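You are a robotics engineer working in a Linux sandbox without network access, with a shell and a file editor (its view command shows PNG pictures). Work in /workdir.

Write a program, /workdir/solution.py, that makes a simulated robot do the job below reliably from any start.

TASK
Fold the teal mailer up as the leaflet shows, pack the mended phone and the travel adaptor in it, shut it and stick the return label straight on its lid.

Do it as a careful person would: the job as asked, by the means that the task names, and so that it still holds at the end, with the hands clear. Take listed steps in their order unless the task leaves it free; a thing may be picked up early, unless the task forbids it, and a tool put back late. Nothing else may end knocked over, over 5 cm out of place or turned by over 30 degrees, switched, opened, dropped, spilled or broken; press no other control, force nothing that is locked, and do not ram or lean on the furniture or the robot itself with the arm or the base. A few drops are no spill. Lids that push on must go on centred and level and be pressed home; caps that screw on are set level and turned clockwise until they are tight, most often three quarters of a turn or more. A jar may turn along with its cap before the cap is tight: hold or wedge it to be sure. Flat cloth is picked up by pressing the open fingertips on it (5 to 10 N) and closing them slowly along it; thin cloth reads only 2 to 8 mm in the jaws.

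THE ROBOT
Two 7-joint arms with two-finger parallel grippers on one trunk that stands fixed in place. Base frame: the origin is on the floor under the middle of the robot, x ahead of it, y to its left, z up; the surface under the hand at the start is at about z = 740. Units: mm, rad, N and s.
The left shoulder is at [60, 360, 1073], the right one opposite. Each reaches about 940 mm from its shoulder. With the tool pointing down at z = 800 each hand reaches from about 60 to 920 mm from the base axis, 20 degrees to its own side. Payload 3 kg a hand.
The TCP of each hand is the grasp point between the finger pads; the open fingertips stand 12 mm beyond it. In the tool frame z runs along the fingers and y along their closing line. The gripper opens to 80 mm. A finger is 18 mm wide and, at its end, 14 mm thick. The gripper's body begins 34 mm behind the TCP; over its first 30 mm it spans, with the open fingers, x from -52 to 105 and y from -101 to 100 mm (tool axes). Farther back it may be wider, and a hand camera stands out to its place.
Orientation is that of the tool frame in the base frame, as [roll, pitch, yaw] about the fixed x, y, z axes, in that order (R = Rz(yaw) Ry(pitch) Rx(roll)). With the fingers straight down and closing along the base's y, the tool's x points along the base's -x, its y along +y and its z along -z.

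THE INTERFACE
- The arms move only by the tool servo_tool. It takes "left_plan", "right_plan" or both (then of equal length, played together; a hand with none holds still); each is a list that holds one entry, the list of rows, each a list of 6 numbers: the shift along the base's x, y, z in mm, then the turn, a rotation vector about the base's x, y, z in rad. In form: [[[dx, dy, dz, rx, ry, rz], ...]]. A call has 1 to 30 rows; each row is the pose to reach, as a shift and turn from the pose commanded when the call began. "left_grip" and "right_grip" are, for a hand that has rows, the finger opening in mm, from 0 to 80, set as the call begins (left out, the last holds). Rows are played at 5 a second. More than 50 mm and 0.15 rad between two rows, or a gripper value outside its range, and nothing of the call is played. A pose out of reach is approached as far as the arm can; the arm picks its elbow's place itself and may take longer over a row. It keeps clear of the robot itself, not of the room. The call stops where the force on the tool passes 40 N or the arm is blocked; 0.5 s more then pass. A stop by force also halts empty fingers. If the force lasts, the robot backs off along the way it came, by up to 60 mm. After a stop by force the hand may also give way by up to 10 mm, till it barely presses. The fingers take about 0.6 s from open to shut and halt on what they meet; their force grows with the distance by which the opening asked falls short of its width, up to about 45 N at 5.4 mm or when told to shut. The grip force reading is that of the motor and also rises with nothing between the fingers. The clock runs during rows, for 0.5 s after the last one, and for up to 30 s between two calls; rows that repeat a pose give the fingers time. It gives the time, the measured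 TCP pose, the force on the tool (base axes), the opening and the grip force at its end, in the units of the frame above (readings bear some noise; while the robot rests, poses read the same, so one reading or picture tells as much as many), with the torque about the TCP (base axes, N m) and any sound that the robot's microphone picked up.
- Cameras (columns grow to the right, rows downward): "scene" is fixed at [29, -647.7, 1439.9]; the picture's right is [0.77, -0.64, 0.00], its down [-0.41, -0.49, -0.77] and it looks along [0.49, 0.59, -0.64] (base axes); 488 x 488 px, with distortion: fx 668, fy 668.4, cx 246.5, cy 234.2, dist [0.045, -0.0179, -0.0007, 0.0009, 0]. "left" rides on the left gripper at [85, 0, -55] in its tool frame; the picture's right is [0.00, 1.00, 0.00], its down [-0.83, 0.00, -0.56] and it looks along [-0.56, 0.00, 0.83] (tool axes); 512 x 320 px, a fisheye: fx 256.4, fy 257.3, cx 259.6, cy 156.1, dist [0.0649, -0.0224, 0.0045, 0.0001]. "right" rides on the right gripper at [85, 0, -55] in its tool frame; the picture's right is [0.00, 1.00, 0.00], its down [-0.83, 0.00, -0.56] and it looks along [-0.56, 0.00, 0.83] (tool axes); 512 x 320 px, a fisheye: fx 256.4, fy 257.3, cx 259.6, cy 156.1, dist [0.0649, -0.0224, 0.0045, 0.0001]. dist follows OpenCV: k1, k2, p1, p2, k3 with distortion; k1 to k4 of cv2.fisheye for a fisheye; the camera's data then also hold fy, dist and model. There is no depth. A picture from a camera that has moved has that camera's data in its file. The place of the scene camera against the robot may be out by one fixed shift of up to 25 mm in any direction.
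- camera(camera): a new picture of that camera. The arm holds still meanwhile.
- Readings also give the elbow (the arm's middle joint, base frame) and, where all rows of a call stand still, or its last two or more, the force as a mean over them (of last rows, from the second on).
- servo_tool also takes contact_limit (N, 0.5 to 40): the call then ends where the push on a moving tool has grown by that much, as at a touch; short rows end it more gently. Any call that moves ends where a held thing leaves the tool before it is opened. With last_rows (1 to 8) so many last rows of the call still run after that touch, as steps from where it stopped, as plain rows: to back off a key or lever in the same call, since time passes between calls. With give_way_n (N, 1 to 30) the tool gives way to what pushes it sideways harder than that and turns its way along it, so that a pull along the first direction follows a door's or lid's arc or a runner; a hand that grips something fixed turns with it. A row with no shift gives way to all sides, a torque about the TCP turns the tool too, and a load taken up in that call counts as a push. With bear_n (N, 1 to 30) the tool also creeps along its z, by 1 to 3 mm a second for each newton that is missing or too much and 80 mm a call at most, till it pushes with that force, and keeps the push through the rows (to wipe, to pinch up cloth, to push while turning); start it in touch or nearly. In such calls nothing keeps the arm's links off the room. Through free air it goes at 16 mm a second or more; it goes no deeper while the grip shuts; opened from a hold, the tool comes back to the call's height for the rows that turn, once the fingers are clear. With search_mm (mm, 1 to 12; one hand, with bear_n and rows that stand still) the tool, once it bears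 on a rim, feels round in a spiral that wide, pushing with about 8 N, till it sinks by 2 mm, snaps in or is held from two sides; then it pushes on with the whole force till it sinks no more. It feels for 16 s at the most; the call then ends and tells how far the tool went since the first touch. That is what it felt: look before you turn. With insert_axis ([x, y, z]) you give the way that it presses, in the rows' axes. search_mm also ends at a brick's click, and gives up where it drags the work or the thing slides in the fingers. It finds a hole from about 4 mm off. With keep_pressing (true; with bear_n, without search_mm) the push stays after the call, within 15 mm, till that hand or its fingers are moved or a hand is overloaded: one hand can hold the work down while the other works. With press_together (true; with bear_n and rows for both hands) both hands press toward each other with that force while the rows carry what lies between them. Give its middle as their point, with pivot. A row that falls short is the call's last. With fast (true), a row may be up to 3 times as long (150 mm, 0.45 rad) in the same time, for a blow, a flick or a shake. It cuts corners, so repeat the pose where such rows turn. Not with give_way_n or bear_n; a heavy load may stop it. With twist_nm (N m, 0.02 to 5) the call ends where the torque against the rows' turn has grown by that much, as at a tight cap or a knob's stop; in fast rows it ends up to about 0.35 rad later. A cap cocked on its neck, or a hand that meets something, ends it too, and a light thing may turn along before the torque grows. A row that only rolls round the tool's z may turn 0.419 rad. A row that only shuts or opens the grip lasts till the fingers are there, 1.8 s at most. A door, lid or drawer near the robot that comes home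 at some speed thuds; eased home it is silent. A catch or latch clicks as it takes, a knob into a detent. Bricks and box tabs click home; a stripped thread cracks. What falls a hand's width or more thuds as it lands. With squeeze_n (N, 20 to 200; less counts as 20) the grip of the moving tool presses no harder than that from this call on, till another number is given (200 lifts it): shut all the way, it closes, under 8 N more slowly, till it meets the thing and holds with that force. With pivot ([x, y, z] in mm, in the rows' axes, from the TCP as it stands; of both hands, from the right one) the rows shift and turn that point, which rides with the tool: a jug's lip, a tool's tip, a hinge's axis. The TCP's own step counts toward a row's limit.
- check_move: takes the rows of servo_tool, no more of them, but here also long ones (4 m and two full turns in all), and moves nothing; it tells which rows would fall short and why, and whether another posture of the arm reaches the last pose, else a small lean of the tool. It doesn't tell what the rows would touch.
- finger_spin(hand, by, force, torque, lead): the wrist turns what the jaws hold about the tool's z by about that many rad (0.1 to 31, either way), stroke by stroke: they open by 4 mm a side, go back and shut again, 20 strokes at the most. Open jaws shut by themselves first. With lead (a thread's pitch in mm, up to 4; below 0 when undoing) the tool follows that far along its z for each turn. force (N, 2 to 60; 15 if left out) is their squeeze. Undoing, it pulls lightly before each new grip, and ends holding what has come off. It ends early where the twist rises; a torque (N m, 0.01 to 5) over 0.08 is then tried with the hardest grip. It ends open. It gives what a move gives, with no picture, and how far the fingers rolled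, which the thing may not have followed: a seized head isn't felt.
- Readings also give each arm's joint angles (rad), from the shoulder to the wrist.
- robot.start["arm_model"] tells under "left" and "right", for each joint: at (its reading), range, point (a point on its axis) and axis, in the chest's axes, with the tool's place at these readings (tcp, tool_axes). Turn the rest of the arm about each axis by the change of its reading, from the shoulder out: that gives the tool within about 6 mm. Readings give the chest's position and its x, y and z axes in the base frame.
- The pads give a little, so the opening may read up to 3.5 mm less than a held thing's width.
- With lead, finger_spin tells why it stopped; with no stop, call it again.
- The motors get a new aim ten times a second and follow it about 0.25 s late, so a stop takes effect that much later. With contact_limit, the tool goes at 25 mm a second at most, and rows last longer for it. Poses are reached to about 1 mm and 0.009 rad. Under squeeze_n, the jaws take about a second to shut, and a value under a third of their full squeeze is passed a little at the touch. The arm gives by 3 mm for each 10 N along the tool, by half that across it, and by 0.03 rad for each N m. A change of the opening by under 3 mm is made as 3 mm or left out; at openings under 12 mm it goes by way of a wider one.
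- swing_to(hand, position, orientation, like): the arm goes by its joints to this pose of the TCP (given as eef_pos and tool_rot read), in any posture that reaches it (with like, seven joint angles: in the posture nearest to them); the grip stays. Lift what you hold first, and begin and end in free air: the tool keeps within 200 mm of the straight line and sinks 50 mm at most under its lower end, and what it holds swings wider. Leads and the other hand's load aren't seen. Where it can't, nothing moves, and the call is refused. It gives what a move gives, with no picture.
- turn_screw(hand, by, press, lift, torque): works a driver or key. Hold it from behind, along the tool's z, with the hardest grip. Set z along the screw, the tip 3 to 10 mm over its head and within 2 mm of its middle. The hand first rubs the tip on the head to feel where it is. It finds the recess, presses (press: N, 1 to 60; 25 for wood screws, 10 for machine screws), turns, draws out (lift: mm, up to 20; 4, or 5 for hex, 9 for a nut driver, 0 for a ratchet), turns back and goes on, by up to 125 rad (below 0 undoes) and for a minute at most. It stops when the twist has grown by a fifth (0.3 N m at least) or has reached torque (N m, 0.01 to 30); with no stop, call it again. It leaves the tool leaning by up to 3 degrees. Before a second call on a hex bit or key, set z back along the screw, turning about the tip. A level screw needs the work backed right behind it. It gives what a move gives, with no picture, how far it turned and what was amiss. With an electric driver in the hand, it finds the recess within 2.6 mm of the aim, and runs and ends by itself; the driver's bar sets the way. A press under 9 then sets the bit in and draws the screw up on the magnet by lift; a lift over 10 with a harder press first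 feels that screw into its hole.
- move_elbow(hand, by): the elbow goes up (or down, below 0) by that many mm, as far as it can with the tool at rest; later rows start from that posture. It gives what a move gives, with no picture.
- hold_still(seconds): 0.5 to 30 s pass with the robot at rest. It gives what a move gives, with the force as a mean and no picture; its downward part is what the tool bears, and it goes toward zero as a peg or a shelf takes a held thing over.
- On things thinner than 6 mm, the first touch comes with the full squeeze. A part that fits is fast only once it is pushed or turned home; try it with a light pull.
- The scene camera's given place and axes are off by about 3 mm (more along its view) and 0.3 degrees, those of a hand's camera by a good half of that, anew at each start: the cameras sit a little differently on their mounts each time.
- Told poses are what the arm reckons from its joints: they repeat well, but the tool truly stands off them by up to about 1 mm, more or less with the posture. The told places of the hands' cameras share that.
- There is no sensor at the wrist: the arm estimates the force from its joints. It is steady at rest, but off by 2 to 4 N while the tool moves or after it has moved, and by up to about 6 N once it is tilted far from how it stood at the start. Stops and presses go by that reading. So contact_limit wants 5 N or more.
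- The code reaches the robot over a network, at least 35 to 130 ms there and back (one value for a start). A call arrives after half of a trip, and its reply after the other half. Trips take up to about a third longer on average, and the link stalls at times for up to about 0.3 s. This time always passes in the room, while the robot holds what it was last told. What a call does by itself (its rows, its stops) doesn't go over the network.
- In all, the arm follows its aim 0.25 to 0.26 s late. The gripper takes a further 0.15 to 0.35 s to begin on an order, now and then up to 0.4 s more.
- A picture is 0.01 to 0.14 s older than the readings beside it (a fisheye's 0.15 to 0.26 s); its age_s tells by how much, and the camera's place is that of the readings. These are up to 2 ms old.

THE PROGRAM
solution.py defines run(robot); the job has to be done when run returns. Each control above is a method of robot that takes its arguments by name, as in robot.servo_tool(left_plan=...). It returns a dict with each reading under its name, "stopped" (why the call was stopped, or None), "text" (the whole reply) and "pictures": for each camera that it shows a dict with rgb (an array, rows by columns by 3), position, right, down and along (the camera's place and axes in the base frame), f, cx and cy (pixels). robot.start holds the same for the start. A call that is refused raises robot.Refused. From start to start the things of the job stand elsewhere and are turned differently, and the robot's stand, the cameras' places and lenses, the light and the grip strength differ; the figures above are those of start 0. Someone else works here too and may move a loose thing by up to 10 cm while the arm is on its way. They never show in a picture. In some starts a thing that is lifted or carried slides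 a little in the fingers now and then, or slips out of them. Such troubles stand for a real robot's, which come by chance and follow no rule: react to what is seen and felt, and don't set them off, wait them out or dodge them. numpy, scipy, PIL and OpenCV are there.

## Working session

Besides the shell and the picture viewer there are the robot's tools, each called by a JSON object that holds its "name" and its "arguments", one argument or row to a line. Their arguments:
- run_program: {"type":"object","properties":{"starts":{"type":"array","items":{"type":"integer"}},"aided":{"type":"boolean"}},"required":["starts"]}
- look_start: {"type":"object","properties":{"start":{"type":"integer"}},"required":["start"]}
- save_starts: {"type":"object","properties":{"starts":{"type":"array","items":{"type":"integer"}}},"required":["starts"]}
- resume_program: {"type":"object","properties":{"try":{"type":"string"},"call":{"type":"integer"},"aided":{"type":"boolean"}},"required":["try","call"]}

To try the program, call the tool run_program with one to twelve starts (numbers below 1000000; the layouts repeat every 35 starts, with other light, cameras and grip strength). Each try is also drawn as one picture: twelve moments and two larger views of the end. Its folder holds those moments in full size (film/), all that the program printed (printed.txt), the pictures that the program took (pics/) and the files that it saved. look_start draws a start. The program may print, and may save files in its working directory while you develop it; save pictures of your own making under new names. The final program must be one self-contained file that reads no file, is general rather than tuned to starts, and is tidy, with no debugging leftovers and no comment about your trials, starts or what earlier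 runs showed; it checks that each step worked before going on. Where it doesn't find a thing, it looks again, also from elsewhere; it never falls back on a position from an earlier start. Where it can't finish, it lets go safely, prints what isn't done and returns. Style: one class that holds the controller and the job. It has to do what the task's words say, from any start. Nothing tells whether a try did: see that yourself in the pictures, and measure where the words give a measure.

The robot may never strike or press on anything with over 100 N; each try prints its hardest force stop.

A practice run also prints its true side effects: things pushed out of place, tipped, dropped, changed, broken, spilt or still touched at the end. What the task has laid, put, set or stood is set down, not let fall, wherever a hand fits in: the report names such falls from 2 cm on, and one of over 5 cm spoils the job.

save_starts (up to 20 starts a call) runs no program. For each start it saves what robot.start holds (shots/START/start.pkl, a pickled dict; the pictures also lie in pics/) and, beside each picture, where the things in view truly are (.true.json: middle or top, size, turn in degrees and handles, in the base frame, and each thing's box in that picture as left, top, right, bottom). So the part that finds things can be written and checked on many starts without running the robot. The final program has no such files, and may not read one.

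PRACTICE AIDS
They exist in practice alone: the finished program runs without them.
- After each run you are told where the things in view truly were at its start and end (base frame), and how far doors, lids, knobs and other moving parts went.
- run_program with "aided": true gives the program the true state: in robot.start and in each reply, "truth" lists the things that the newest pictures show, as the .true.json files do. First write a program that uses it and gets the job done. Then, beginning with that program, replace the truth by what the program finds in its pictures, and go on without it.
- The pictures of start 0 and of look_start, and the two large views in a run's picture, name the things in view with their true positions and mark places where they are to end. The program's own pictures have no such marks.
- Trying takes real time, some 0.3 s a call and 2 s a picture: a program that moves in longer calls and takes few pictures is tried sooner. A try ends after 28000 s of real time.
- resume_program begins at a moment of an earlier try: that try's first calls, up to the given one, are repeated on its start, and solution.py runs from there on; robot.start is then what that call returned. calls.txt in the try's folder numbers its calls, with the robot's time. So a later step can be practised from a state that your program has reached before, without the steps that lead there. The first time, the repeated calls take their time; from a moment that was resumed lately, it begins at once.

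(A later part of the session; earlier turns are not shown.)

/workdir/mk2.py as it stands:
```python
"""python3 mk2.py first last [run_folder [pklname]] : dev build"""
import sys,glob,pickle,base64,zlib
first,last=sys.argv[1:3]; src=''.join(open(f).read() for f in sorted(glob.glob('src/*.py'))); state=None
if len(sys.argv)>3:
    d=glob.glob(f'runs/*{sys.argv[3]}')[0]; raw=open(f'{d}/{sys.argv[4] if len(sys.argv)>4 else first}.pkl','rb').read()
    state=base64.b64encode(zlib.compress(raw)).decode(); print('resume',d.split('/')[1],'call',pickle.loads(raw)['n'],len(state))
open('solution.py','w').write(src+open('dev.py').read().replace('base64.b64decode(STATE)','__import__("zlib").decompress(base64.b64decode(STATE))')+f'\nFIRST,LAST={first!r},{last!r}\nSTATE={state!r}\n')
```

```bash
cd /workdir && cat src/d_scene.py
```

```text
    # ---------------------------------------------------------------- the table

    def look_down(self, places, tilt=22, height=1110):
        """Pictures from high above; places gives x, y and the camera's azimuth for each hand."""
        for hand in places:
            self.rise(hand, 950)
        self.go({hand: at(x, y, height) @ tool(azimuth, tilt)
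                 for hand, (x, y, azimuth) in places.items()},
                dict.fromkeys(places, 80), frame=np.eye(4))
        return [self.picture(hand) for hand in places]

    def overview(self, x=500, y=20):
        return self.look_down({hand: (x, y - side * 220, 180) for hand, side in SIDE.items()})

    def locate_blank(self):
        """Looks for the flat blank from above it, then from other places."""
        x, y, _ = apply(self.box, vec(0, 42, 0))
        for place in ((np.clip(x - 40, 440, 620), np.clip(y, -60, 160)), (500, 20), (600, 60)):
            pose = self.find_blank(self.overview(*place))
            if pose is not None:
                self.box = pose
                return
        raise Trouble('the blank is not to be seen')

    def survey(self):
        """Finds everything on the table and tunes the cameras."""
        self.box = at(540, 20, self.TABLE)
        self.locate_blank()
        x, y, _ = apply(self.box, vec(0, 42, 0))
        x, views = np.clip(x, 480, 620), []
        for places in ({'left': (x, y + 50, 100), 'right': (600, min(y - 400, -300), 260)},
                       {'left': (x - 40, y + 20, 180), 'right': (470, min(y - 400, -300), 180)},
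                       {'left': (x, y - 20, 250), 'right': (470, min(y - 450, -350), 180)},
                       {'left': (470, max(y + 450, 400), 180), 'right': (x, y + 20, 110)},
                       {'left': (600, max(y + 400, 400), 100), 'right': (x, y - 50, 260)}):
            views += self.look_down(places, 20, 1080)
        self.calibrate(views)
        views += self.overview()
        self.map_table(views)

    def map_table(self, views):
        """Finds the table's ends, the loose things, and how much room there is toward the back."""
        x, y = self.grid[:, 0, 0], self.grid[0, :, 1]
        plain = np.nan_to_num(self.chart(views, 'bright', 0) + 2 * self.chart(views, 'orange', 0))

        def step_in(values, places, low, high):
            change = np.convolve(values, (1, 1, 0, -1, -1), 'same')
            peak = np.argmax(change * (places > low) * (places < high))
            weights = np.maximum(change[peak - 2:peak + 3], 0) ** 2
            return np.average(places[peak - 2:peak + 3], weights=weights + 1e-9)

        self.edge = step_in(np.percentile(plain[:, np.abs(y) < 420], 60, axis=1), x, 260, 560)
        self.end = step_in(-np.median(plain[np.abs(x - self.edge - 220) < 200], 0), y, 380, 740)
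        self.top = (self.grid[..., 0] > self.edge + 6) & (self.grid[..., 1] < self.end - 6)
        self.room = np.where(self.grid[..., 0] < 900, 99.0, 0)
        for name in ('label', 'phone', 'adaptor'):
            self.things[name] = self.seek(name, views)
        known = self.distance_from(self.occupied(list(self.things), blank=True)) < 24
        busy = np.fmin.reduce([self.chart([view], 'busy', 0) for view in views])
        blocked = ~(busy < 0.012) & ~known & (y < self.end - 24) & (x > self.edge + 300)[:, None]
        blocked = cv2.morphologyEx(blocked.astype(np.uint8), cv2.MORPH_OPEN,
                                   np.ones((1, 6), np.uint8))
        blocked = np.maximum.accumulate(blocked) > 0
        self.room = self.distance_from(blocked) - self.distance_from(~blocked)

    def footprint(self, name):
        """The pose and half sizes of the rectangle that a thing takes; the label's is its feeder's."""
        if name == 'label':
            return self.things[name] @ at(y=39), vec(60, 72)
        return self.things[name], THINGS[name][0]

    def occupied(self, names, blank=False):
        mask = np.zeros(self.grid.shape[:2], np.uint8)
        for face in self.mailer_faces(self.box, self.folds) if blank else ():
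            cells = (face[:, :2] - self.grid[0, 0]) / self.CELL
            cv2.fillPoly(mask, [cells[:, ::-1].round().astype(np.int32)], 1)
        for name in names:
            mask |= gap(self.grid, *self.footprint(name)) < 0
        return mask > 0

    def distance_from(self, mask):
        return cv2.distanceTransform((~mask).astype(np.uint8), cv2.DIST_L2, 5) * self.CELL

    def clearance(self, points, names):
        """How far points are from the named things and from what stands at the back."""
        cells = np.moveaxis((points - self.grid[0, 0]) / self.CELL, -1, 0)
        return np.min([map_coordinates(self.room, cells, order=1, mode='nearest')]
                      + [gap(points, *self.footprint(name)) for name in names], 0)

    def spot(self, name, views):
        """Where a loose thing lies on the table in these views, or None."""
        within = self.room > 0
        if name != 'label':
            others = [other for other in self.things if other != name]
            within &= self.top & (self.distance_from(self.occupied(others)) > 3)
        return self.find_thing(name, views, within=within)

    def seek(self, name, views):
        """Finds a loose thing in the views, or else in new ones from other places."""
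        hand = 'right' if name == 'label' else 'left'
        for x, y in ((560, 300), (680, 250), (460, 420), (680, 450), (560, 100), (None, None)):
            pose = self.spot(name, views)
            if pose is not None:
                return pose
            if x is not None:
                self.reach(hand, [at(x, -SIDE[hand] * y, 1060) @ tool(180, 20)], 80, frame=np.eye(4))
                views = [self.picture(hand)]
        raise Trouble(f'the {name} is not to be seen')

    # ---------------------------------------------------------------- the phone and the adaptor

    def best_grip(self, name, grips, onward):
        """Of grips (in a thing's frame), the one with the most room for fingers, hand and arm."""
        others = [other for other in ('phone', 'adaptor') if other != name and other in self.things]
        half = self.width_of(name) / 2

        def worth(grip):
            pose = self.things[name] @ grip
            fingers = apply(pose, raised(loop(rect(-10, 10, -half - 26, half + 26)), 0))[:, :2]
            body = apply(pose, raised(loop(HAND), -34))[:, :2]
            return (min(self.clearance(fingers, others).min(), 10) / 10
                    + min(self.clearance(body, ['label']).min(), 0) / 100
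                    + self.posture_for('left', [pose @ at(z=-150), pose] + onward(grip))[1])

        return max(grips, key=worth)

    @staticmethod
    def width_of(name):
        return 2 * THINGS[name][0][0] + 2

    def pick(self, name, grips, onward):
        """Takes a thing with the left hand and lifts it; gives the grip in the thing's frame.

        onward(grip) is the way that the hand is to go with it.
        """
        hand, world = 'left', np.eye(4)
        for _ in range(6):
            grip = self.best_grip(name, grips, onward)
            pose = self.things[name] @ grip
            self.reach(hand, [at(z=110) @ pose, pose, at(z=80) @ pose] + onward(grip), 80,
                       frame=world)
            for above in (110, 32):
                self.move(hand, at(z=above) @ self.things[name] @ grip, frame=world)
                views = [self.picture(hand)]
                seen = self.fit_thing(name, views, self.things[name])
                if seen is None:
                    self.things[name] = self.seek(name, views)
                    break
                self.things[name] = seen
            else:
                pose = self.things[name] @ grip
                self.move(hand, pose, min(self.width_of(name) + 22, 80), step=6, frame=world,
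                          contact_limit=12)
                if not self.last['stopped']:
                    self.jaws(hand, 0)
                    self.lift(hand, 12, step=6)
                    if abs(self.width(hand) - self.width_of(name) + 2) < 6:
                        return grip
                    self.lift(hand, -12, step=6, contact_limit=8)
                self.jaws(hand, 80)
                self.lift(hand, 130)
                self.things[name] = self.seek(name, [self.picture(hand)])
        raise Trouble(f'the {name} could not be gripped')

    def carry_thing(self, name, grips, onward):
        """Picks a thing up and takes it along its way, anew if it slips out."""
        for _ in range(4):
            grip = self.pick(name, grips, onward)
            way = onward(grip)
            try:
                self.move('left', [at(z=30) @ self.aim['left']] + way[:-1], step=30,
                          frame=np.eye(4), load=True)
                self.move('left', way[-1], step=7, frame=np.eye(4), load=True)
            except Trouble:
                if self.width('left') > 10:
                    raise
            if self.width('left') > 10:
                self.jaws('left', self.width_of(name) + 6, 4)
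                self.lift('left', 90)
                return
            self.rise('left', 950)
            self.things[name] = self.seek(name, [self.picture('left')])
        raise Trouble(f'the {name} keeps slipping out')

    def lay_out(self):
        """Chooses where to fold: clear of the feeder, for work from the left and from the right."""
        pose, half = self.footprint('label')
        feeder = apply(pose, loop(rect(-half[0], half[0], -half[1], half[1])))
        self.left_line = max(80, feeder[:, 1].max() + 255)
        self.right_line = max(140, self.left_line, *(feeder[feeder[:, 0] < 640, 1] + 390))
        self.turn_spot = vec(self.edge + 170, max(self.left_line, 100))

    def work_area(self):
        """The distance of each place on the table from what the folding sweeps."""
        x, y = np.moveaxis(self.grid, -1, 0)
        folding = (x < 630) & (y < max(self.right_line + 235, self.left_line + 345))
        turning = norm(self.grid - self.turn_spot, axis=-1) < 250
        return self.distance_from(folding | turning | (y < self.right_line + 140))

    def park(self, name):
        """Moves a thing out of the way of the folding, if it lies in it."""
        half, work = THINGS[name][0], self.work_area()
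        if work[self.occupied([name])].min() > 12:
            return
        others = [other for other in self.things if other != name]
        x, y = np.moveaxis(self.grid, -1, 0)
        rooms = ((work, 20), (self.distance_from(~self.top), 30), (self.room, 70),
                 (self.distance_from(self.occupied([], blank=True)), 25),
                 (self.distance_from(self.occupied(others)), 45))
        ease = np.min([distance - wanted for distance, wanted in rooms], 0)
        ease = np.minimum(ease, 800 - np.hypot(x - 60, y - 360)).astype(np.float32)
        choices = []
        for yaw, size in ((0, half), (90, half[::-1])):
            least = cv2.erode(ease, np.ones((2 * size / self.CELL + 1).astype(int), np.uint8))
            score = np.minimum(least, 10) + (x + y) / 100
            choices.append((score.max(), flat(*self.grid.reshape(-1, 2)[score.argmax()], yaw)))
        goal = at(z=self.TABLE) @ max(choices, key=lambda choice: choice[0])[1]

        def onward(grip):
            end = min((goal @ rz(a) @ grip for a in (0, 180)), key=lambda end: (
                abs(yaw_of(end) % 360 - 150)
                + abs(yaw_of(end) % 360 - yaw_of(self.things[name] @ grip) % 360) / 2))
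            middle = between(self.things[name] @ grip, end, 0.5)
            return [at(z=42) @ middle, at(z=42) @ end, at(z=8) @ end, at(z=0.5) @ end]

        grips = [put((0, along, 5), tool(azimuth)) for azimuth in (90, 270)
                 for along in ((0, -35, 35) if name == 'phone' else (0,))]
        if name == 'adaptor':
            grips += [put((0, 0, 5), tool(azimuth)) for azimuth in (0, 180)]
        self.carry_thing(name, grips, onward)
        self.things[name] = self.seek(name, [self.picture('left')])

    # ---------------------------------------------------------------- bringing the blank

    @staticmethod
    def nook(x, y, camera, slack, z=0):
        """Shut fingertips standing in an inner corner of the blank's outline."""
        hx, hy = (8.8, 13) if camera % 180 == 0 else (13, 8.8)
        return put((x + np.sign(x) * (hx + slack), y + np.sign(y) * (hy + slack), z), tool(camera))

    def nooks_for(self, poses):
        """Two opposite inner corners by which the hands can slide the blank through the poses."""
        gaps = self.clearance(apply(poses, BLANK[::3]), self.things).min(1)
        if gaps.min() < min(10, gaps[0] - 1):
            return None
        best, widest = None, 130
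        for side, (x, y) in product((1, -1), ((-132, 53), (-78, 206))):
            corners = sorted([(side * 132, -53), (side * x, y)],
                             key=lambda corner: -apply(poses[4], vec(*corner))[1])
            plan, tips = {}, []
            for hand, corner in zip(SIDE, corners):
                for camera in sorted((0, 90, 180, 270), key=lambda camera: abs(wrap(
                        yaw_of(poses[4]) + camera - 180 - 10 * SIDE[hand])))[:2]:
                    path = poses @ self.nook(*corner, camera, 6)
                    places = path[:, :2, 3]
                    stretch = norm(places - (60, -360 * SIDE[hand]), axis=1)
                    if (np.abs(wrap(yaw_of(path) - 180 - 20 * SIDE[hand])).max() < 100
                            and 340 < stretch.min() and stretch.max() < 790
                            and places[:, 0].min() > self.edge + 3
                            and self.clearance(places, self.things).min() > 26
                            and self.clearance(apply(path, loop(HAND, 25)), ['label']).min() > -15
                            and gap(apply(path, loop(HAND, 25)), *self.footprint('label')).min() > 10):
                        plan[hand] = (*corner, camera)
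                        tips.append(places)
                        break
            if len(plan) == 2 and (tips[0] - tips[1])[:, 1].min() > widest:
                best, widest = plan, (tips[0] - tips[1])[:, 1].min()
        return best

    def next_stroke(self, goal):
        """The first of the fewest strokes that slide the blank to the goal: nooks and poses."""
        middle = at(y=42)
        start, goal = self.box @ middle, goal @ middle
        target = (*goal[:2, 3], 0)
        places = [target[:2]] + [tuple(self.turn_spot + shift)
                                 for shift in product((-35, 0, 35, 70), (-50, 0, 50))]
        queue, done = [], set()

        def branch(state, strokes, first):
            for place, rest in product(places + [state[:2]], range(-165, 181, 15)):
                if abs(wrap(rest - state[2])) <= 95 and (*place, rest) != state:
                    away = 0 if (*place, rest) == target else 0.6 + abs(rest) / 60 + (
                        norm(place - self.turn_spot) / 400)
                    heappush(queue, (strokes + away, len(done), strokes, state, (*place, rest), first))

        firsts = []
        branch((*start[:2, 3], wrap(yaw_of(start) - yaw_of(goal))), 1, -1)
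        for _ in range(6000):
            if not queue:
                break
            _, _, strokes, a, b, first = heappop(queue)
            if b in done:
                continue
            ends = np.linspace(a, (*b[:2], a[2] + wrap(b[2] - a[2])), 9)
            poses = np.array([at(z=self.TABLE) @ flat(x, y, rest + yaw_of(goal)) @ inv(middle)
                              for x, y, rest in ends])
            plan = self.nooks_for(poses)
            if plan:
                if first < 0:
                    first = len(firsts)
                    firsts.append((plan, poses))
                if b == target:
                    return firsts[first]
                done.add(b)
                branch(b, strokes + 1, first)
        raise Trouble('there is no room to bring the blank round')

    def slide(self, plan, poses):
        """Slides the blank through the poses between fingertips that stand in two nooks."""
        def tips(slack, z):
            return {hand: self.nook(*corner, slack, z + low[hand]) for hand, corner in plan.items()}

        low = dict.fromkeys(SIDE, 0)
        self.go(tips(7, 120), dict.fromkeys(SIDE, 0))
        self.go(tips(7, 8))
        if not self.measure([self.picture(hand) for hand in SIDE]):
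            return
        self.go(tips(7, -0.7), step=2.5)
        low = {hand: self.pose(hand)[2, 3] - self.TABLE - 12 for hand in SIDE}
        self.go(tips(7, 1))
        self.go(tips(1, 1), step=4)
        self.go({hand: poses @ tip for hand, tip in tips(1, 1).items()}, step=20, turn_step=6,
                frame=np.eye(4))
        self.box = poses[-1]
        self.go({hand: [tips(5, 2)[hand], tips(5, 120)[hand]] for hand in SIDE})

    def bring_blank(self):
        """Slides the blank round till its front wall reaches over the table's edge."""
        goal = at(self.edge + 79, self.left_line, self.TABLE) @ rz(-90)
        self.home('left')
        for _ in range(9):
            self.locate_blank()
            miss = np.abs(step_to(self.box, goal))
            if miss[0] < 4 and miss[1] < 12 and np.degrees(miss[5]) < 2:
                return
            self.slide(*self.next_stroke(goal))
            self.folds = {}
        raise Trouble('the blank does not come to the edge')
```

```bash
cd /workdir && cat src/e_job.py
```

```text
    # ---------------------------------------------------------------- holding the mailer

    def look(self, hand, **doubts):
        """Measures the mailer with a free hand's camera, from that hand's side.

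        Folds that have just been made are given as (likely angle, doubt); side_ is that side.
        """
        doubts = {name.replace('side_', hand + '_').replace('_', ' '): value
                  for name, value in doubts.items()}
        self.folds.update({name: angle for name, (angle, _) in doubts.items()})
        for place in (at(150, 20, 215), at(130, 50, 270)):
            self.reach(hand, [mirror(place @ tool(0, 12), SIDE[hand])])
            if self.measure([self.picture(hand)], {name: d for name, (_, d) in doubts.items()}):
                return
        raise Trouble('the mailer does not look as it should')

    def demand(self, name, low, high):
        if not low <= self.folds[name] <= high:
            raise Trouble(f'the {name} panel stands at {self.folds[name]:.0f} degrees')

    def check_pinch(self, hand, low=1.2, high=5.5):
        if not low < self.width(hand) < high:
            raise Trouble(f'the {hand} hand has missed the card')

    def pin(self, hand, pose, force):
        """Presses the card onto the table with shut fingertips."""
        self.reach(hand, [at(z=9) @ pose], 0)
        free = self.force(hand)[2]
        self.move(hand, at(z=-1.5) @ pose, step=3)
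        deeper = np.clip((force - self.force(hand)[2] + free) / 3, 0, 5)
        self.move(hand, at(z=-1.5 - deeper) @ pose, step=1.5)

    @staticmethod
    def on_front(x, angle, up, camera=0, lean=0):
        """A grip on the front wall at that angle, x toward the left and up from its crease."""
        return (at(0, -51.5, 1.5) @ rz(180) @ rx(angle) @ at(x, up) @ rx(-90) @ ry(lean)
                @ tool(camera))

    def front_grip(self, hand, x, lean, up=46, angle=90):
        return mirror(self.on_front(x, angle, up, lean=lean), -SIDE[hand])

    def hold_front(self, hand, grip, opening, then=()):
        """Pinches the front wall from above; a wide opening also gathers it when it leans out."""
        wide = at(y=-14 * (opening > 50)) @ grip
        self.reach(hand, [at(z=50) @ wide, grip, *then], opening)
        self.move(hand, at(z=-4) @ wide, step=20)
        self.move(hand, [at(z=-2) @ wide, at(z=-1) @ grip], 0, step=5, hold=2)
        self.check_pinch(hand)
        self.folds['front'] = 90

    def let_go(self, hand):
        self.jaws(hand, 30)
        self.move(hand, [at(0, -8, 30) @ self.here(hand), at(0, -40, 70) @ self.here(hand)])

    def shift_to(self, x, y):
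        """The motion, in its own frame, that sets the mailer square at a place."""
        return inv(self.box) @ at(x, y, self.TABLE) @ rz(-90)

    def drag(self, hand, y):
        shift = self.shift_to(530, y)
        self.move(hand, shift @ self.here(hand), step=20, load=True)
        self.box = self.box @ shift

    @staticmethod
    def prod(hand, x, y, z, front=0, out=0):
        """Fingertips at a point on that hand's side, leaning to the front and outward."""
        return mirror(put((x, y, z), ry(out) @ rx(front) @ tool(270)), SIDE[hand])

    # ---------------------------------------------------------------- folding

    def fold_front(self):
        """Takes the front wall where it reaches over the edge and creases it."""
        hand = 'right'

        def grip(angle):
            return self.on_front(-50, angle, 52.5, 180)

        def under(out, z):
            return put((50, -114 - out, 1.5 + z), at(*-grip(50)[:3, 3]) @ grip(50), (0, 22, -10))

        self.pin('left', put((-70, 10, 0), tool(0, 30), (-9, 0, 12)), 16)
        self.reach(hand, [under(45, 60), under(45, -7), grip(50), grip(115)], 44)
        self.move(hand, [under(45, -7), under(2, -7)], step=20)
        self.move(hand, grip(50), step=10)
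        self.jaws(hand, 0)
        self.check_pinch(hand)
        self.home('left')
        self.move(hand, [grip(a) for a in range(49, 125, 5)], turn_step=6)
        self.move(hand, [grip(a) for a in range(120, 79, -10)])
        self.move(hand, at(y=50) @ grip(80))
        self.box = self.box @ at(y=50)
        self.move(hand, [grip(73), grip(66)])
        self.jaws(hand, 30)
        self.withdraw(hand, 60)
        self.look(hand, front=(56, 12))
        self.demand('front', 35, 90)

    def fold_back(self):
        """Tips the base up about the back wall's crease while the lid stays on the table."""
        hand, other = 'right', 'left'

        def grip(tip, angle, y=0, z=-2):
            return (at(0, y + 51.5, z + 1.5) @ rx(-tip) @ at(0, -51.5, -1.5)
                    @ self.front_grip(hand, 64, 20, angle=angle))

        swing = [grip(*way) for way in ((10, 84, 2), (20, 78, 2), (32, 68, 3), (45, 57, 3),
                                        (58, 46, 4), (70, 36, 4), (82, 26, 4), (95, 15, 4),
                                        (108, 5, 4))]
        press = [grip(*way) for way in ((118, 1, 14), (128, 0, 22), (139, 0, 29))]
        shift = self.shift_to(max(self.edge - 30, 430), self.left_line)
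        self.hold_front(hand, self.front_grip(hand, 64, 20, angle=88), 66,
                        shift @ np.array([grip(0, 84)] + swing + press))
        self.move(hand, shift @ grip(0, 84, 0, 0), step=25, load=True)
        self.box = self.box @ shift
        self.pin(other, mirror(put((45, 195, 0), rx(-12) @ tool(0, -20), (9, 0, 12)), -1), 20)
        self.move(hand, swing, step=12, turn_step=6, load=True)
        self.lift(other, 20)
        self.move(other, [at(*way) @ self.here(other) for way in ((-60, 30, 10), (-140, 30, 100))])
        self.home(other)
        self.move(hand, press, step=12, turn_step=6, load=True)
        self.last = self.robot.hold_still(seconds=9)
        self.box = self.box @ at(y=25)
        self.move(hand, [grip(130, 4), grip(115, 12), grip(100, 20), grip(85, 29, 0, 2),
                         grip(72, 36, 0, 5)], step=20, load=True)
        shift = self.shift_to(530, self.left_line)
        down = [grip(tip, 90 - 0.75 * tip, 0, 5) for tip in range(72, -1, -12)]
        self.move(hand, shift @ np.array(down + [grip(0, 91, 0, -1)]), step=25, load=True)
        self.box = self.box @ shift
        self.look(other, back=(69, 10), lid=(0, 8))
        self.demand('back', 50, 95)

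    def fold_ears(self, hand):
        """Turns both ears of a side in, and pushes them on till they stay."""
        def pinch(end, angle):
            crease = at(0, 51.5 * end, 1.5) @ rx(-2 * (end > 0)) @ at(84.9) @ rz(-end * angle)
            attitude = ry(36) @ tool(0) if end > 0 else ry(3) @ tool(180)
            return mirror(crease @ put((34, 0, 30), attitude), SIDE[hand])

        def push(end, x, z=28):
            return self.prod(hand, x, 3 + 24 * end, z, 12, 20)

        for end, above, opening in ((-1, at(z=55), 30), (1, at(SIDE[hand] * 55, 0, 40), 46)):
            self.reach(hand, [above @ pinch(end, 0)] + [pinch(end, a) for a in (0, 45, 90)]
                       + [push(end, 41)], opening)
            self.move(hand, pinch(end, 0), step=15)
            self.jaws(hand, 0)
            self.check_pinch(hand)
            self.move(hand, [pinch(end, angle) for angle in range(10, 91, 10)], turn_step=6)
            self.jaws(hand, 26)
            self.move(hand, [push(end, 72), push(end, 41)], step=8, hold=25)
            self.move(hand, [push(end, 74), push(end, 90, 85)], step=20)
        self.folds.update({hand + ' front ear': 83, hand + ' back ear': 82})

    def left_ears(self):
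        self.fold_ears('left')
        self.hold_front('left', self.front_grip('left', 58, 17), 40)
        self.let_go('right')

    def right_ears(self):
        self.rise('right', 950)
        self.drag('left', self.right_line)
        self.look('right')
        self.fold_ears('right')

    def raise_side(self, hand):
        """Lifts the mailer a little, slips the fingers under its side flap and creases it up."""
        other, held = OTHER[hand], self.here(OTHER[hand])

        def tips(*ways):
            return [mirror(put(way, rx(40) @ tool(90)), SIDE[hand]) for way in ways]

        self.reach(hand, tips((208, -70, 70), (205, -20, 30), (131, -30, 98)), 0, 900)
        self.go({hand: tips((208, -70, 32)), other: at(0, 15, 62) @ held}, step=15)
        self.move(hand, tips((208, -15, 30), (206, -15, 42)), step=15)
        self.go({hand: tips((203, -30, 48)), other: held}, step=15)
        self.move(hand, tips((195, -30, 58), (179, -30, 74), (157, -30, 90), (131, -30, 98),
                             (104, -30, 98)), step=15, hold=20)
        self.move(hand, tips((131, -30, 98), (165, -30, 80), (175, -85, 80), (175, -85, 150)),
                  step=25)
        self.check_pinch(other)
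        self.look(hand, side_outer=(45, 10))
        self.demand(hand + ' outer', 28, 80)

    def raise_right(self):
        self.raise_side('right')

    def clamp_left(self):
        """Gathers the front and back walls upright in the left jaws and presses the mailer down."""
        hand, bear = 'left', dict(bear_n=20, insert_axis=[0, 0, -1])

        def wedge(angle, roll):
            corner = apply(at(-88, 51.5, 1.5) @ rx(angle - 90), vec(0, -38, 50.8))
            return put(corner, rx(-roll) @ mirror(ry(78) @ tool(180), -1), (-9, -45, 0))

        self.hold_front('right', self.front_grip('right', 35, 0), 40)
        self.let_go(hand)
        self.look(hand)
        self.reach(hand, [at(-50, 0, 8) @ wedge(64, 16), at(z=8) @ wedge(64, 16), wedge(90, 0)], 62)
        self.move(hand, at(z=7) @ wedge(64, 16), step=15)
        self.move(hand, [wedge(a, 16) for a in range(64, 91, 2)] + [wedge(90, 0)],
                  step=3, turn_step=3, hold=3, **bear)
        self.move(hand, at(0, 3, -1.5) @ self.here(hand), 46, hold=6, keep_pressing=True, **bear)
        self.let_go('right')
        self.look('right', back=(89, 4))
        self.demand('back', 82, 97)

    def roll_side(self, hand):
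        """Rolls a side flap over the ears and presses its tab into the slot."""
        def push(x, z, out=0):
            return self.prod(hand, x, -10, z, 4, out)

        def astride(x, z):
            return self.prod(hand, x, -10, z)

        self.reach(hand, [push(225, 45, 35), push(131, 98), push(73, 64), push(85, 22)], 0)
        self.move(hand, [push(195, 55, 35), push(165, 80, 28), push(135, 97, 14), push(106, 100)],
                  step=15)
        self.move(hand, [push(92, 98), push(78, 92), push(73, 76)], step=8)
        self.move(hand, push(73, 66), step=4)
        self.clicked = False
        self.move(hand, astride(73, 64), 60, step=2, hold=3)
        self.move(hand, astride(73, 28), step=6)
        for opening, x in ((36, 78), (20, 82), (0, 85)):
            self.move(hand, astride(x, 28), opening, step=2, hold=4)
        self.check_pinch(hand, 6, 14)
        self.move(hand, astride(85, 28), 14, hold=4)
        self.move(hand, astride(84.5, 20), step=2)
        self.move(hand, astride(85, 20), 10, hold=5)
        for z in (17, 14, 11):
            self.move(hand, astride(85, z), step=1.5)
        self.move(hand, astride(85, 22), 30, hold=3)
        self.lift(hand, 70)
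        self.folds.update({f'{hand} {name}': 90 for name in
                           ('outer', 'top', 'inner', 'front ear', 'back ear')}, back=90)

    def roll_right(self):
        self.roll_side('right')
        self.aim['left'] = self.pose('left')
        clamp = self.here('left')
        self.move('left', at(0, -3, 3) @ clamp, 58, hold=3)
        self.move('left', [at(-30, -3, 12) @ clamp, at(-60, -3, 60) @ clamp])
        self.home('left')
        self.look('right', side_outer=(90, 8), side_inner=(90, 8))
        self.demand('right outer', 84, 96)

    def raise_left(self):
        self.hold_front('right', self.front_grip('right', 58, 17, 50), 40)
        self.drag('right', self.left_line)
        self.raise_side('left')

    def roll_left(self):
        self.roll_side('left')
        self.look('left', side_outer=(90, 8), side_inner=(90, 8))
        self.demand('left outer', 84, 96)

    # ---------------------------------------------------------------- packing

    def open_lid(self):
        """Bends the lid back with the hand's body, to make room for packing."""
        def tips(*ways):
            return [put((-40, y, z), ry(-8) @ tool(180)) for y, z in ways]

        self.reach('left', tips((-62, 76), (10, 76), (10, 28)), 0)
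        self.move('left', tips((-20, 76), (10, 70), (10, 28)), step=10, hold=20)
        self.move('left', tips((10, 70), (-10, 110)), step=15)
        self.look('left', lid=(-44, 10))
        self.demand('lid', -80, -25)

    def pack(self, name, grips, way, base):
        """Carries a thing into the box and sees that it lies there, base above the table."""
        way = [at(-170, 0, 50) @ way[0], at(z=60) @ way[0]] + way
        self.carry_thing(name, grips, lambda grip: list(self.box @ np.array(way)))
        self.look('left', lid=(-46, 10))
        self.reach('left', [at(-70, -10, 170) @ tool(180, 5)], 80)
        seen = self.find_thing(name, [self.picture('left')], base,
                               gap(self.grid, self.box, vec(80, 50)) < 0)
        if seen is None:
            raise Trouble(f'the {name} is not to be seen in the box')
        self.things[name] = seen

    def pack_phone(self):
        grip = put((-47, 0, 6), ry(-12) @ tool(180))
        self.pack('phone', [rz(a) @ grip for a in (90, 270)],
                  [put((x, 0, z), ry(4) @ tool(180)) for x, z in ((-72, 88), (-50, 74), (-50, 37))], 3)

    def pack_adaptor(self):
        self.pack('adaptor', [put((0, 0, 13), tool(a)) for a in range(0, 360, 90)],
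                  [put((-35, 11, z), tool(180)) for z in (85, 50, 33)], 19)

    # ---------------------------------------------------------------- shutting

    @staticmethod
    def lid(angle):
        """The lid's frame (y up the lid, z out of its inside), 0 upright and 90 shut."""
        return at(0, 51.5, 64.5) @ rx(90 + angle)

    def fold_wing(self, hand, leaning):
        """Sweeps a wing over with one finger from behind and squeezes it onto the lid."""
        crease = at(76.9, 58) @ rz(-90)
        attitude = self.lid(-4) @ crease @ rz(18) @ rx(-90) @ tool(180)
        attitude[:3, 3] = 0
        finger = (0, np.sign(attitude[:3, 1] @ self.lid(-4)[:3, 2]) * 35, 12)

        def tip(angle, out, ahead):
            return mirror(put(apply(self.lid(angle) @ crease, vec(0, out, ahead)), attitude, finger),
                          SIDE[hand])

        path = [tip(leaning, 75, -16), tip(leaning, 33, -16), tip((leaning - 4) / 2, 33, -5)]
        path += [tip(-4, *way) for way in ((33, 5), (24, 22), (8, 32), (-8, 33), (-22, 30))]
        self.reach(hand, path, 56)
        self.move(hand, path[1:4], step=12)
        self.move(hand, path[4:], step=8)
        self.move(hand, tip(-4, -22, 33), 0, hold=40)
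        self.jaws(hand, 64)
        self.withdraw(hand, 70)
        self.folds.update({hand + ' wing': 100, 'lid': -22})

    def square_wing(self, hand):
        """Pinches a wing square to the lid."""
        pinch = self.prod(hand, 77, 52, 133, 12)
        self.reach(hand, [at(0, -8, 40) @ pinch, pinch], 44)
        self.move(hand, pinch, step=15)
        self.move(hand, pinch, 0, hold=3)
        self.check_pinch(hand)
        self.jaws(hand, 44)
        self.move(hand, at(0, -8, 40) @ pinch, step=15)
        self.folds[hand + ' wing'] = 90

    def left_wing(self):
        self.fold_wing('left', -52)
        self.square_wing('left')

    def right_wing(self):
        self.let_go('right')
        self.home('right')
        self.look('left', lid=(-24, 10))
        self.hold_front('left', self.front_grip('left', 35, 0, 53), 36)
        self.fold_wing('right', -35)

    def hold_side(self):
        """Changes to a hold on the left wall, out of the way of the lid and its flap."""
        hand = 'left'
        self.home('right')
        self.let_go(hand)
        self.look(hand, lid=(-22, 10))
        grip = self.prod(hand, 85, -24, 42, 25)
        self.reach(hand, [at(z=45) @ grip, grip], 28)
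        self.move(hand, grip, step=10)
        self.jaws(hand, 0)
        self.check_pinch(hand, 6, 14)
        self.square_wing('right')

    def fold_flap(self):
        hand = 'right'

        def grip(lid, flap, up=45):
            return (self.lid(lid) @ at(25, 99.6) @ rx(flap) @ at(y=up) @ rx(-90) @ ry(20) @ tool(0))

        bend = [grip(-20 - 0.4 * flap, flap) for flap in range(0, 121, 15)]
        self.reach(hand, [grip(-18, 8, 90), grip(-18, 8)] + bend, 64)
        self.move(hand, grip(-20, 4), step=15)
        self.jaws(hand, 0)
        self.check_pinch(hand)
        self.move(hand, bend[1:], step=12, turn_step=5, hold=35)
        self.move(hand, [grip(-55, 98), grip(-35, 64)], step=12, turn_step=5)
        self.jaws(hand, 40)
        self.withdraw(hand, 45)

    def shut_lid(self):
        """Takes lid and flap as a gable between open jaws, steers the flap in and presses home."""
        hand = 'right'

        def finger(point, lean, offset):
            return put(point, rx(lean) @ ry(8) @ tool(0), (0, offset, 12))

        def on_flap(lid, flap, up, off):
            return apply(self.lid(lid) @ at(15, 99.6) @ rx(flap), vec(0, up, -1.5 - off))

        def sweep(lid, flap, off=0):
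            over = lid + flap > 90
            return finger(on_flap(lid, flap, 49 - 11 * over, off), 0, 45 - 12 * over)

        def gable(lid, lean, opening=38, flap=119):
            a = np.radians(lid - lean)
            b = np.radians(180 - flap) - a
            depth = (38 - 1.5 / np.cos(a) - 1.5 / np.cos(b)) / (np.tan(a) + np.tan(b))
            return finger(on_flap(lid, flap, depth / np.cos(b) + 1.5 * np.tan(b), 0), lean,
                          opening / 2)

        def press(lid, opening=62):
            return finger(apply(self.lid(lid), vec(15, 68, -1.5)), 30, -opening / 2)

        self.move(hand, at(z=40) @ sweep(-35, 66, 8), 64)
        self.move(hand, [sweep(-35, 66, 8), sweep(-26, 78), sweep(-18, 90)], step=8)
        self.move(hand, [sweep(-20, 105), sweep(-25, 115)], step=6)
        self.move(hand, [gable(-12, -8, 64, 118), gable(0, -12, 64)], step=5)
        for opening in (50, 38):
            self.move(hand, gable(0, -12, opening), opening, step=3, hold=2)
        self.jaws('left', 28)
        self.move('left', [at(*way) @ self.here('left') for way in ((0, -10, 32), (-70, -50, 60))],
                  step=20)
        self.home('left')
        for lids in ((10, 20, 30), (40, 50), (56, 62)):
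            self.move(hand, [gable(lid, max(lid - 30, lid / 2 - 12)) for lid in lids],
                      step=8, turn_step=4)
        self.move(hand, press(65, 50), 50, step=3)
        self.move(hand, press(70), 62, step=3)
        self.move(hand, [press(78), press(86)], step=4)
        self.move(hand, press(91), step=1.5)
        self.move(hand, press(96), step=1, hold=40)
        self.lift(hand, 60)
        self.folds['flap'] = 88
        self.look(hand, lid=(90, 8))
        self.demand('lid', 85, 97)

    # ---------------------------------------------------------------- the label

    @staticmethod
    def on_label(bend, opening=0, out=2, z=0, tilt=0):
        """A pinch on the label's near left corner, in the frame of the label lying flat.

        Its near third is bent up by bend, and the rest is tilted up about its far edge.
        """
        tab = 21.3 + out
        return put((-36, 32 - 42.7 * cosd(tilt) - tab * cosd(bend),
                    z + 42.7 * sind(tilt) + tab * sind(bend)), rx(42) @ tool(0), (0, opening / 2, 1))

    def take_label(self):
        """Bends the label's free corner up, pinches it and twists it off the liner."""
        hand, pinch = 'right', self.on_label
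        for _ in range(4):
            self.reach(hand, [self.things['label'] @ at(10, -80, 200) @ tool(270, 10)], 80,
                       frame=np.eye(4))
            self.things['label'] = self.seek('label', [self.picture(hand)])
            frame = self.things['label'] @ at(z=THINGS['label'][2])
            self.reach(hand, [pinch(0, 26, 30, 40), pinch(0, 26, 24, -5), pinch(45)], 26, frame=frame)
            seen = self.fit_thing('label', [self.picture(hand)], self.things['label'])
            if seen is not None and norm(step_to(seen, self.things['label'])[:2]) < 4:
                break
        self.move(hand, [pinch(0, 26, 24, -5), pinch(0, 26, 0, -5)], step=10, frame=frame)
        self.move(hand, [pinch(bend, 26, bend / 30) for bend in (0, 15, 30, 43)], step=3, frame=frame)
        free = self.force(hand)
        self.move(hand, pinch(45, 12, 1), 12, step=3, frame=frame)
        self.move(hand, pinch(48), 0, step=2, hold=4, frame=frame)
        middle = at(*pinch(48)[:3, 3])
        for twist in (3, 3, 4, 5, 3, 6, 4, 7):
            for y, z in ((-5, 2), (-3, 8), (-3, 14)):
                self.move(hand, at(0, y, z) @ middle @ ry(twist) @ inv(middle) @ pinch(48),
                          step=2, turn_step=2, hold=3, frame=frame)
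                if z > 2 and norm(self.force(hand) - free) > 6.5:
                    break
            else:
                self.move(hand, at(0, -10, 60) @ pinch(48), step=15, frame=frame)
                return
            self.move(hand, at(0, 1, -1) @ pinch(48), step=3, frame=frame)
        raise Trouble('the label does not come off')

    def label_offset(self, place):
        """How the label that is being laid lies against its place, as the left camera sees it."""
        outline = raised(loop(rect(-44, 44, -10, 32), 3), 0)
        x, share, _ = self.fit(
            [self.picture('left')],
            lambda x: [apply(place @ flat(*x[:3]) @ at(y=32) @ rx(-12 - x[3]) @ at(y=-32), outline)],
            (6, 6, 8, 4), 'bright', (12, 9, 6, 4, 3, 3))
        if share < 0.3:
            raise Trouble('the label is not in the hand')
        return flat(*x[:3])

    def stick_label(self):
        """Lays the label on the lid, tacks it with the left hand and presses all of it on."""
        hand, other = 'right', 'left'

        def lay(*tilts):
            return [self.on_label(48, tilt=tilt) for tilt in tilts]

        def tack(x, y, z):
            return put((x, y, z), rx(-30) @ tool(90), (9, 0, 12))

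        place = frame = self.box @ at(20, 1, 64.5)
        self.reach(hand, [at(z=50) @ lay(52)[0], *lay(0)], frame=frame)
        self.reach(other, [at(35, 110, 150) @ tool(270, 34)], 80, frame=place)
        for last in (False, False, True):
            self.move(hand, at(z=6) @ lay(52)[0], step=15, frame=frame)
            self.move(hand, lay(52, 40, 30, 20, 10), step=4, frame=frame)
            offset = self.label_offset(place)
            if last or (norm(offset[:2, 3]) < 3.5 and abs(yaw_of(offset)) < 1.5):
                break
            self.move(hand, lay(30, 52), step=8, frame=frame)
            frame = place @ inv(offset) @ inv(place) @ frame
        self.move(hand, lay(4), step=4, frame=frame)
        self.move(other, at(-130, 110, 170) @ tool(270, 10), frame=place)
        self.reach(other, [tack(-110, 90, 70), tack(-20, 40, 30), tack(-20, 24, 0)], 0, frame=place)
        self.move(other, [tack(-20, 40, 30), tack(-20, 24, 8)], step=15, frame=place)
        self.move(other, tack(-20, 24, -3), step=2, hold=3, frame=place)
        self.move(hand, self.on_label(48, 8, 4, 1, 4), 8, step=2, hold=3, frame=frame)
        self.move(hand, self.on_label(48, 8, 22, 1, 4), step=3, frame=frame)
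        clear = self.on_label(48, 8, 60, 1, 4)
        self.move(hand, [clear, at(150, -20, 30) @ clear], frame=frame)
        self.home(hand)
        self.lift(other, 30)
        self.move(other, put((0, 0, 12), tool(90)), step=20, frame=place)
        for y, way in ((21, 1), (0, -1), (-21, 1)):
            for x in (-29 * way, 0, 29 * way):
                self.move(other, put((x, y, 5), tool(90)), step=12, frame=place)
                self.move(other, put((x, y, y / 25 - 4), tool(90)), step=2.5, hold=1, frame=place)
                self.lift(other, 9)
        self.look(other, lid=(90, 8))
        self.demand('lid', 85, 97)
        base = at(20, 1, 64.5 - THINGS['label'][2])
        seen = self.fit_thing('label', [self.picture(other)], self.box @ base)
        if seen is None or abs(yaw_of(inv(self.box) @ seen)) > 5:
            raise Trouble('the label does not lie straight on the lid')
        self.home(other)

    def clear_table(self):
        self.lay_out()
        for name in sorted(('phone', 'adaptor'), key=lambda name: -self.things[name][0, 3]):
            self.park(name)

    STEPS = ['survey', 'clear_table', 'bring_blank', 'fold_front', 'fold_back', 'left_ears',
             'right_ears', 'raise_right', 'clamp_left', 'roll_right', 'raise_left', 'roll_left',
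             'open_lid', 'pack_phone', 'pack_adaptor', 'left_wing', 'right_wing', 'hold_side',
             'fold_flap', 'shut_lid', 'take_label', 'stick_label']
```

```bash
cd /workdir && python3 mk2.py survey stick_label && python3 -c "import solution"
```

```text
(no output)
```

{"name": "run_program", "arguments": {
  "starts": [33],
  "aided": true
}}

```text
start 33: the program ran to its end; ended at 121 s after 83 calls; force stops 0; side effects: ret box front is still touched; picture: runs/096_start33/film.png
truly, at the start (base frame, mm): teal mailer middle [545.0, 33.0, 741.0], turned -99.0 degrees; mended phone middle [655.0, 378.0, 748.0], turned 86.0 degrees; teal mailer inside top [549.0, 32.0, 743.0], turned -99.0 degrees; travel adaptor middle [496.0, 517.0, 751.0], turned 148.0 degrees; return label middle [546.0, -275.0, 815.0], turned -81.0 degrees; label feeder middle [596.0, -267.0, 777.0], turned -81.0 degrees; teal mailer right lid wing middle [692.0, -92.0, 741.0], turned to 0.0 degrees (shut 90.0, open 0.0); teal mailer right back ear middle [609.0, -86.0, 741.0], turned to 0.0 degrees (shut 90.0, open 0.0); teal mailer right wall top middle [521.0, -120.0, 741.0], turned to -0.0 degrees (shut 90.0, open 0.0); teal mailer right outer wall middle [526.0, -86.0, 741.0], turned to -0.0 degrees (shut 90.0, open 0.0); teal mailer right inner wall middle [516.0, -154.0, 741.0], turned to -0.0 degrees (shut 90.0, open 0.0); teal mailer lid middle [707.0, 7.0, 741.0], turned to -0.0 degrees (shut 90.0, open 0.0); teal mailer left inner wall middle [574.0, 219.0, 741.0], turned to -0.0 degrees (shut 90.0, open 0.0); teal mailer back wall middle [627.0, 20.0, 741.0], turned to -0.0 degrees (shut 90.0, open 0.0); teal mailer left wall top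 middle [569.0, 186.0, 741.0], turned to -0.0 degrees (shut 90.0, open 0.0); teal mailer tuck flap middle [784.0, -5.0, 741.0], turned to -0.0 degrees (shut 90.0, open 0.0)
truly, at the end (base frame, mm): teal mailer middle [627.0, -17.0, 917.0], turned -90.0 degrees; mended phone middle [766.0, 518.0, 748.0], turned 90.0 degrees; teal mailer inside top [631.0, -17.0, 916.0], turned -90.0 degrees; travel adaptor middle [496.0, 517.0, 751.0], turned 148.0 degrees; return label middle [546.0, -275.0, 815.0], turned -81.0 degrees; teal mailer front wall middle [592.0, -5.0, 981.0], turned to 56.5 degrees (shut 90.0, open 0.0); teal mailer right front ear middle [593.0, -110.0, 1000.0], turned to 1.3 degrees (shut 90.0, open 0.0); teal mailer right outer wall middle [629.0, -135.0, 941.0], turned to 0.6 degrees (shut 90.0, open 0.0); teal mailer right wall top middle [629.0, -169.0, 948.0], turned to 0.0 degrees (shut 90.0, open 0.0); teal mailer left front ear middle [591.0, 101.0, 959.0], turned to -1.4 degrees (shut 90.0, open 0.0); teal mailer right inner wall middle [629.0, -202.0, 955.0], turned to 0.0 degrees (shut 90.0, open 0.0); teal mailer back wall middle [691.0, -27.0, 865.0], turned to 1.4 degrees (shut 90.0, open 0.0); teal mailer right back ear middle [691.0, -132.0, 887.0], turned to 0.7 degrees (shut 90.0, open 0.0); teal mailer left outer wall middle [627.0, 101.0, 894.0], turned to 0.3 degrees (shut 90.0, open 0.0); teal mailer left inner wall middle [627.0, 168.0, 881.0], turned to -0.0 degrees (shut 90.0, open 0.0); teal mailer left wall top middle [627.0, 135.0, 887.0], turned to 0.0 degrees (shut 90.0, open 0.0)
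truly, parts that move: teal mailer right lid wing turns from 90 (shut) to 0 (open) degrees: 0 at the start, 0 to 0 on the way, 0 at the end; teal mailer right back ear turns from 90 (shut) to 0 (open) degrees: 0 at the start, 0 to 0.7 on the way, 0.7 at the end; teal mailer right wall top turns from 90 (shut) to 0 (open) degrees: -0 at the start, -0 to -0 on the way, 0 at the end; teal mailer right outer wall turns from 90 (shut) to 0 (open) degrees: -0 at the start, -0 to 0.7 on the way, 0.6 at the end; teal mailer right inner wall turns from 90 (shut) to 0 (open) degrees: -0 at the start, -0 to -0 on the way, 0 at the end; teal mailer lid turns from 90 (shut) to 0 (open) degrees: -0 at the start, -0 to 0.1 on the way, 0.1 at the end; teal mailer left inner wall turns from 90 (shut) to 0 (open) degrees: -0 at the start, -0 to -0 on the way, -0 at the end; teal mailer back wall turns from 90 (shut) to 0 (open) degrees: -0 at the start, -0 to 1.6 on the way, 1.4 at the end
TROUBLE fold_front 80 the mailer does not look as it should ['fold_front:1064', 'look:984']
```

```bash
cd /workdir && cat runs/096_start33/log.txt | cut -c1-220; ls runs/096_start33 runs/096_start33/pics | head -80 | tr '\n' ' '
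```

```text
[0] == survey 0 0
[3] blank 0.98 (-1.2 -0.3 0.1) (array([544.9,  34.3]), -99)
[18] calibrated 0.97 (0.4 0.2 -0.0) [ 0.1  0.7 -0.2] [-0.1  0.2  1.4]
[21] label 0.97 (0.3 0.3 -0.3) [ 545. -276.]
[21] phone 0.89 (0.1 -0.3 0.3) [656. 378.]
[21] adaptor 0.97 (0.9 0.6 1.0) [497. 516.]
[21] edge 398 end 593
[21] == clear_table 25 37
[25] phone 1.00 (0.7 -0.7 0.0) [655.3 378.1]
[27] phone 0.97 (1.3 -1.4 0.1) [655.7 378.6]
[35] phone 0.97 (1.2 -0.1 -0.0) [767. 519.]
[35] == bring_blank 52 58
[41] blank 0.98 (0.4 0.3 0.0) (array([545.2,  32.6]), -99)
[45] measure True 0.93 (0.4 0.3 0.0) -> (0.8 0.5 0.1)
[55] blank 0.98 (0.2 0.3 -0.4) (array([480.3,  79.8]), -89)
[55] == fold_front 77 83
[77] measure False 0.03 (-116.3 -75.7 0.6) -> (-116.3 -75.7 0.6) front=56/66
[80] measure False 0.04 (-97.3 -96.7 0.6) -> (-97.3 -96.7 0.6) front=56/57
runs/096_start33: bring_blank.pkl calls.pkl calls.txt clear_table.pkl film film.png fold_front.pkl log.txt pics printed.txt see_018_calibrate.pkl see_021_map.pkl see_025_phone.pkl see_027_phone.pkl see_035_phone.pkl see_045_measure.pkl see_077_measure.pkl see_080_measure.pkl solution.py survey.pkl  runs/096_start33/pics: 000_left.json 000_left.png 000_right.json 000_right.png 000_scene.json 000_scene.png 002_left.json 002_left.png 003_right.json 003_right.png 006_left.json 006_left.png 007_right.json 007_right.png 009_left.json 009_left.png 010_right.json 010_right.png 013_left.json 013_left.png 014_right.json 014_right.png 016_left.json 016_left.png 017_right.json 017_right.png 020_left.json 020_left.png 021_right.json 021_right.png 023_left.json 023_left.png 024_right.json 024_right.png 029_left.json 029_left.png 031_left.json 031_left.png 041_left.json 041_left.png 048_left.json 048_left.png 049_right.json 049_right.png 053_left.json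 053_left.png 054_right.json 054_right.png 065_left.json 065_left.png 066_right.json 066_right.png 094_right.json 094_right.png 098_right.json 098_right.png 099_scene.json 
```

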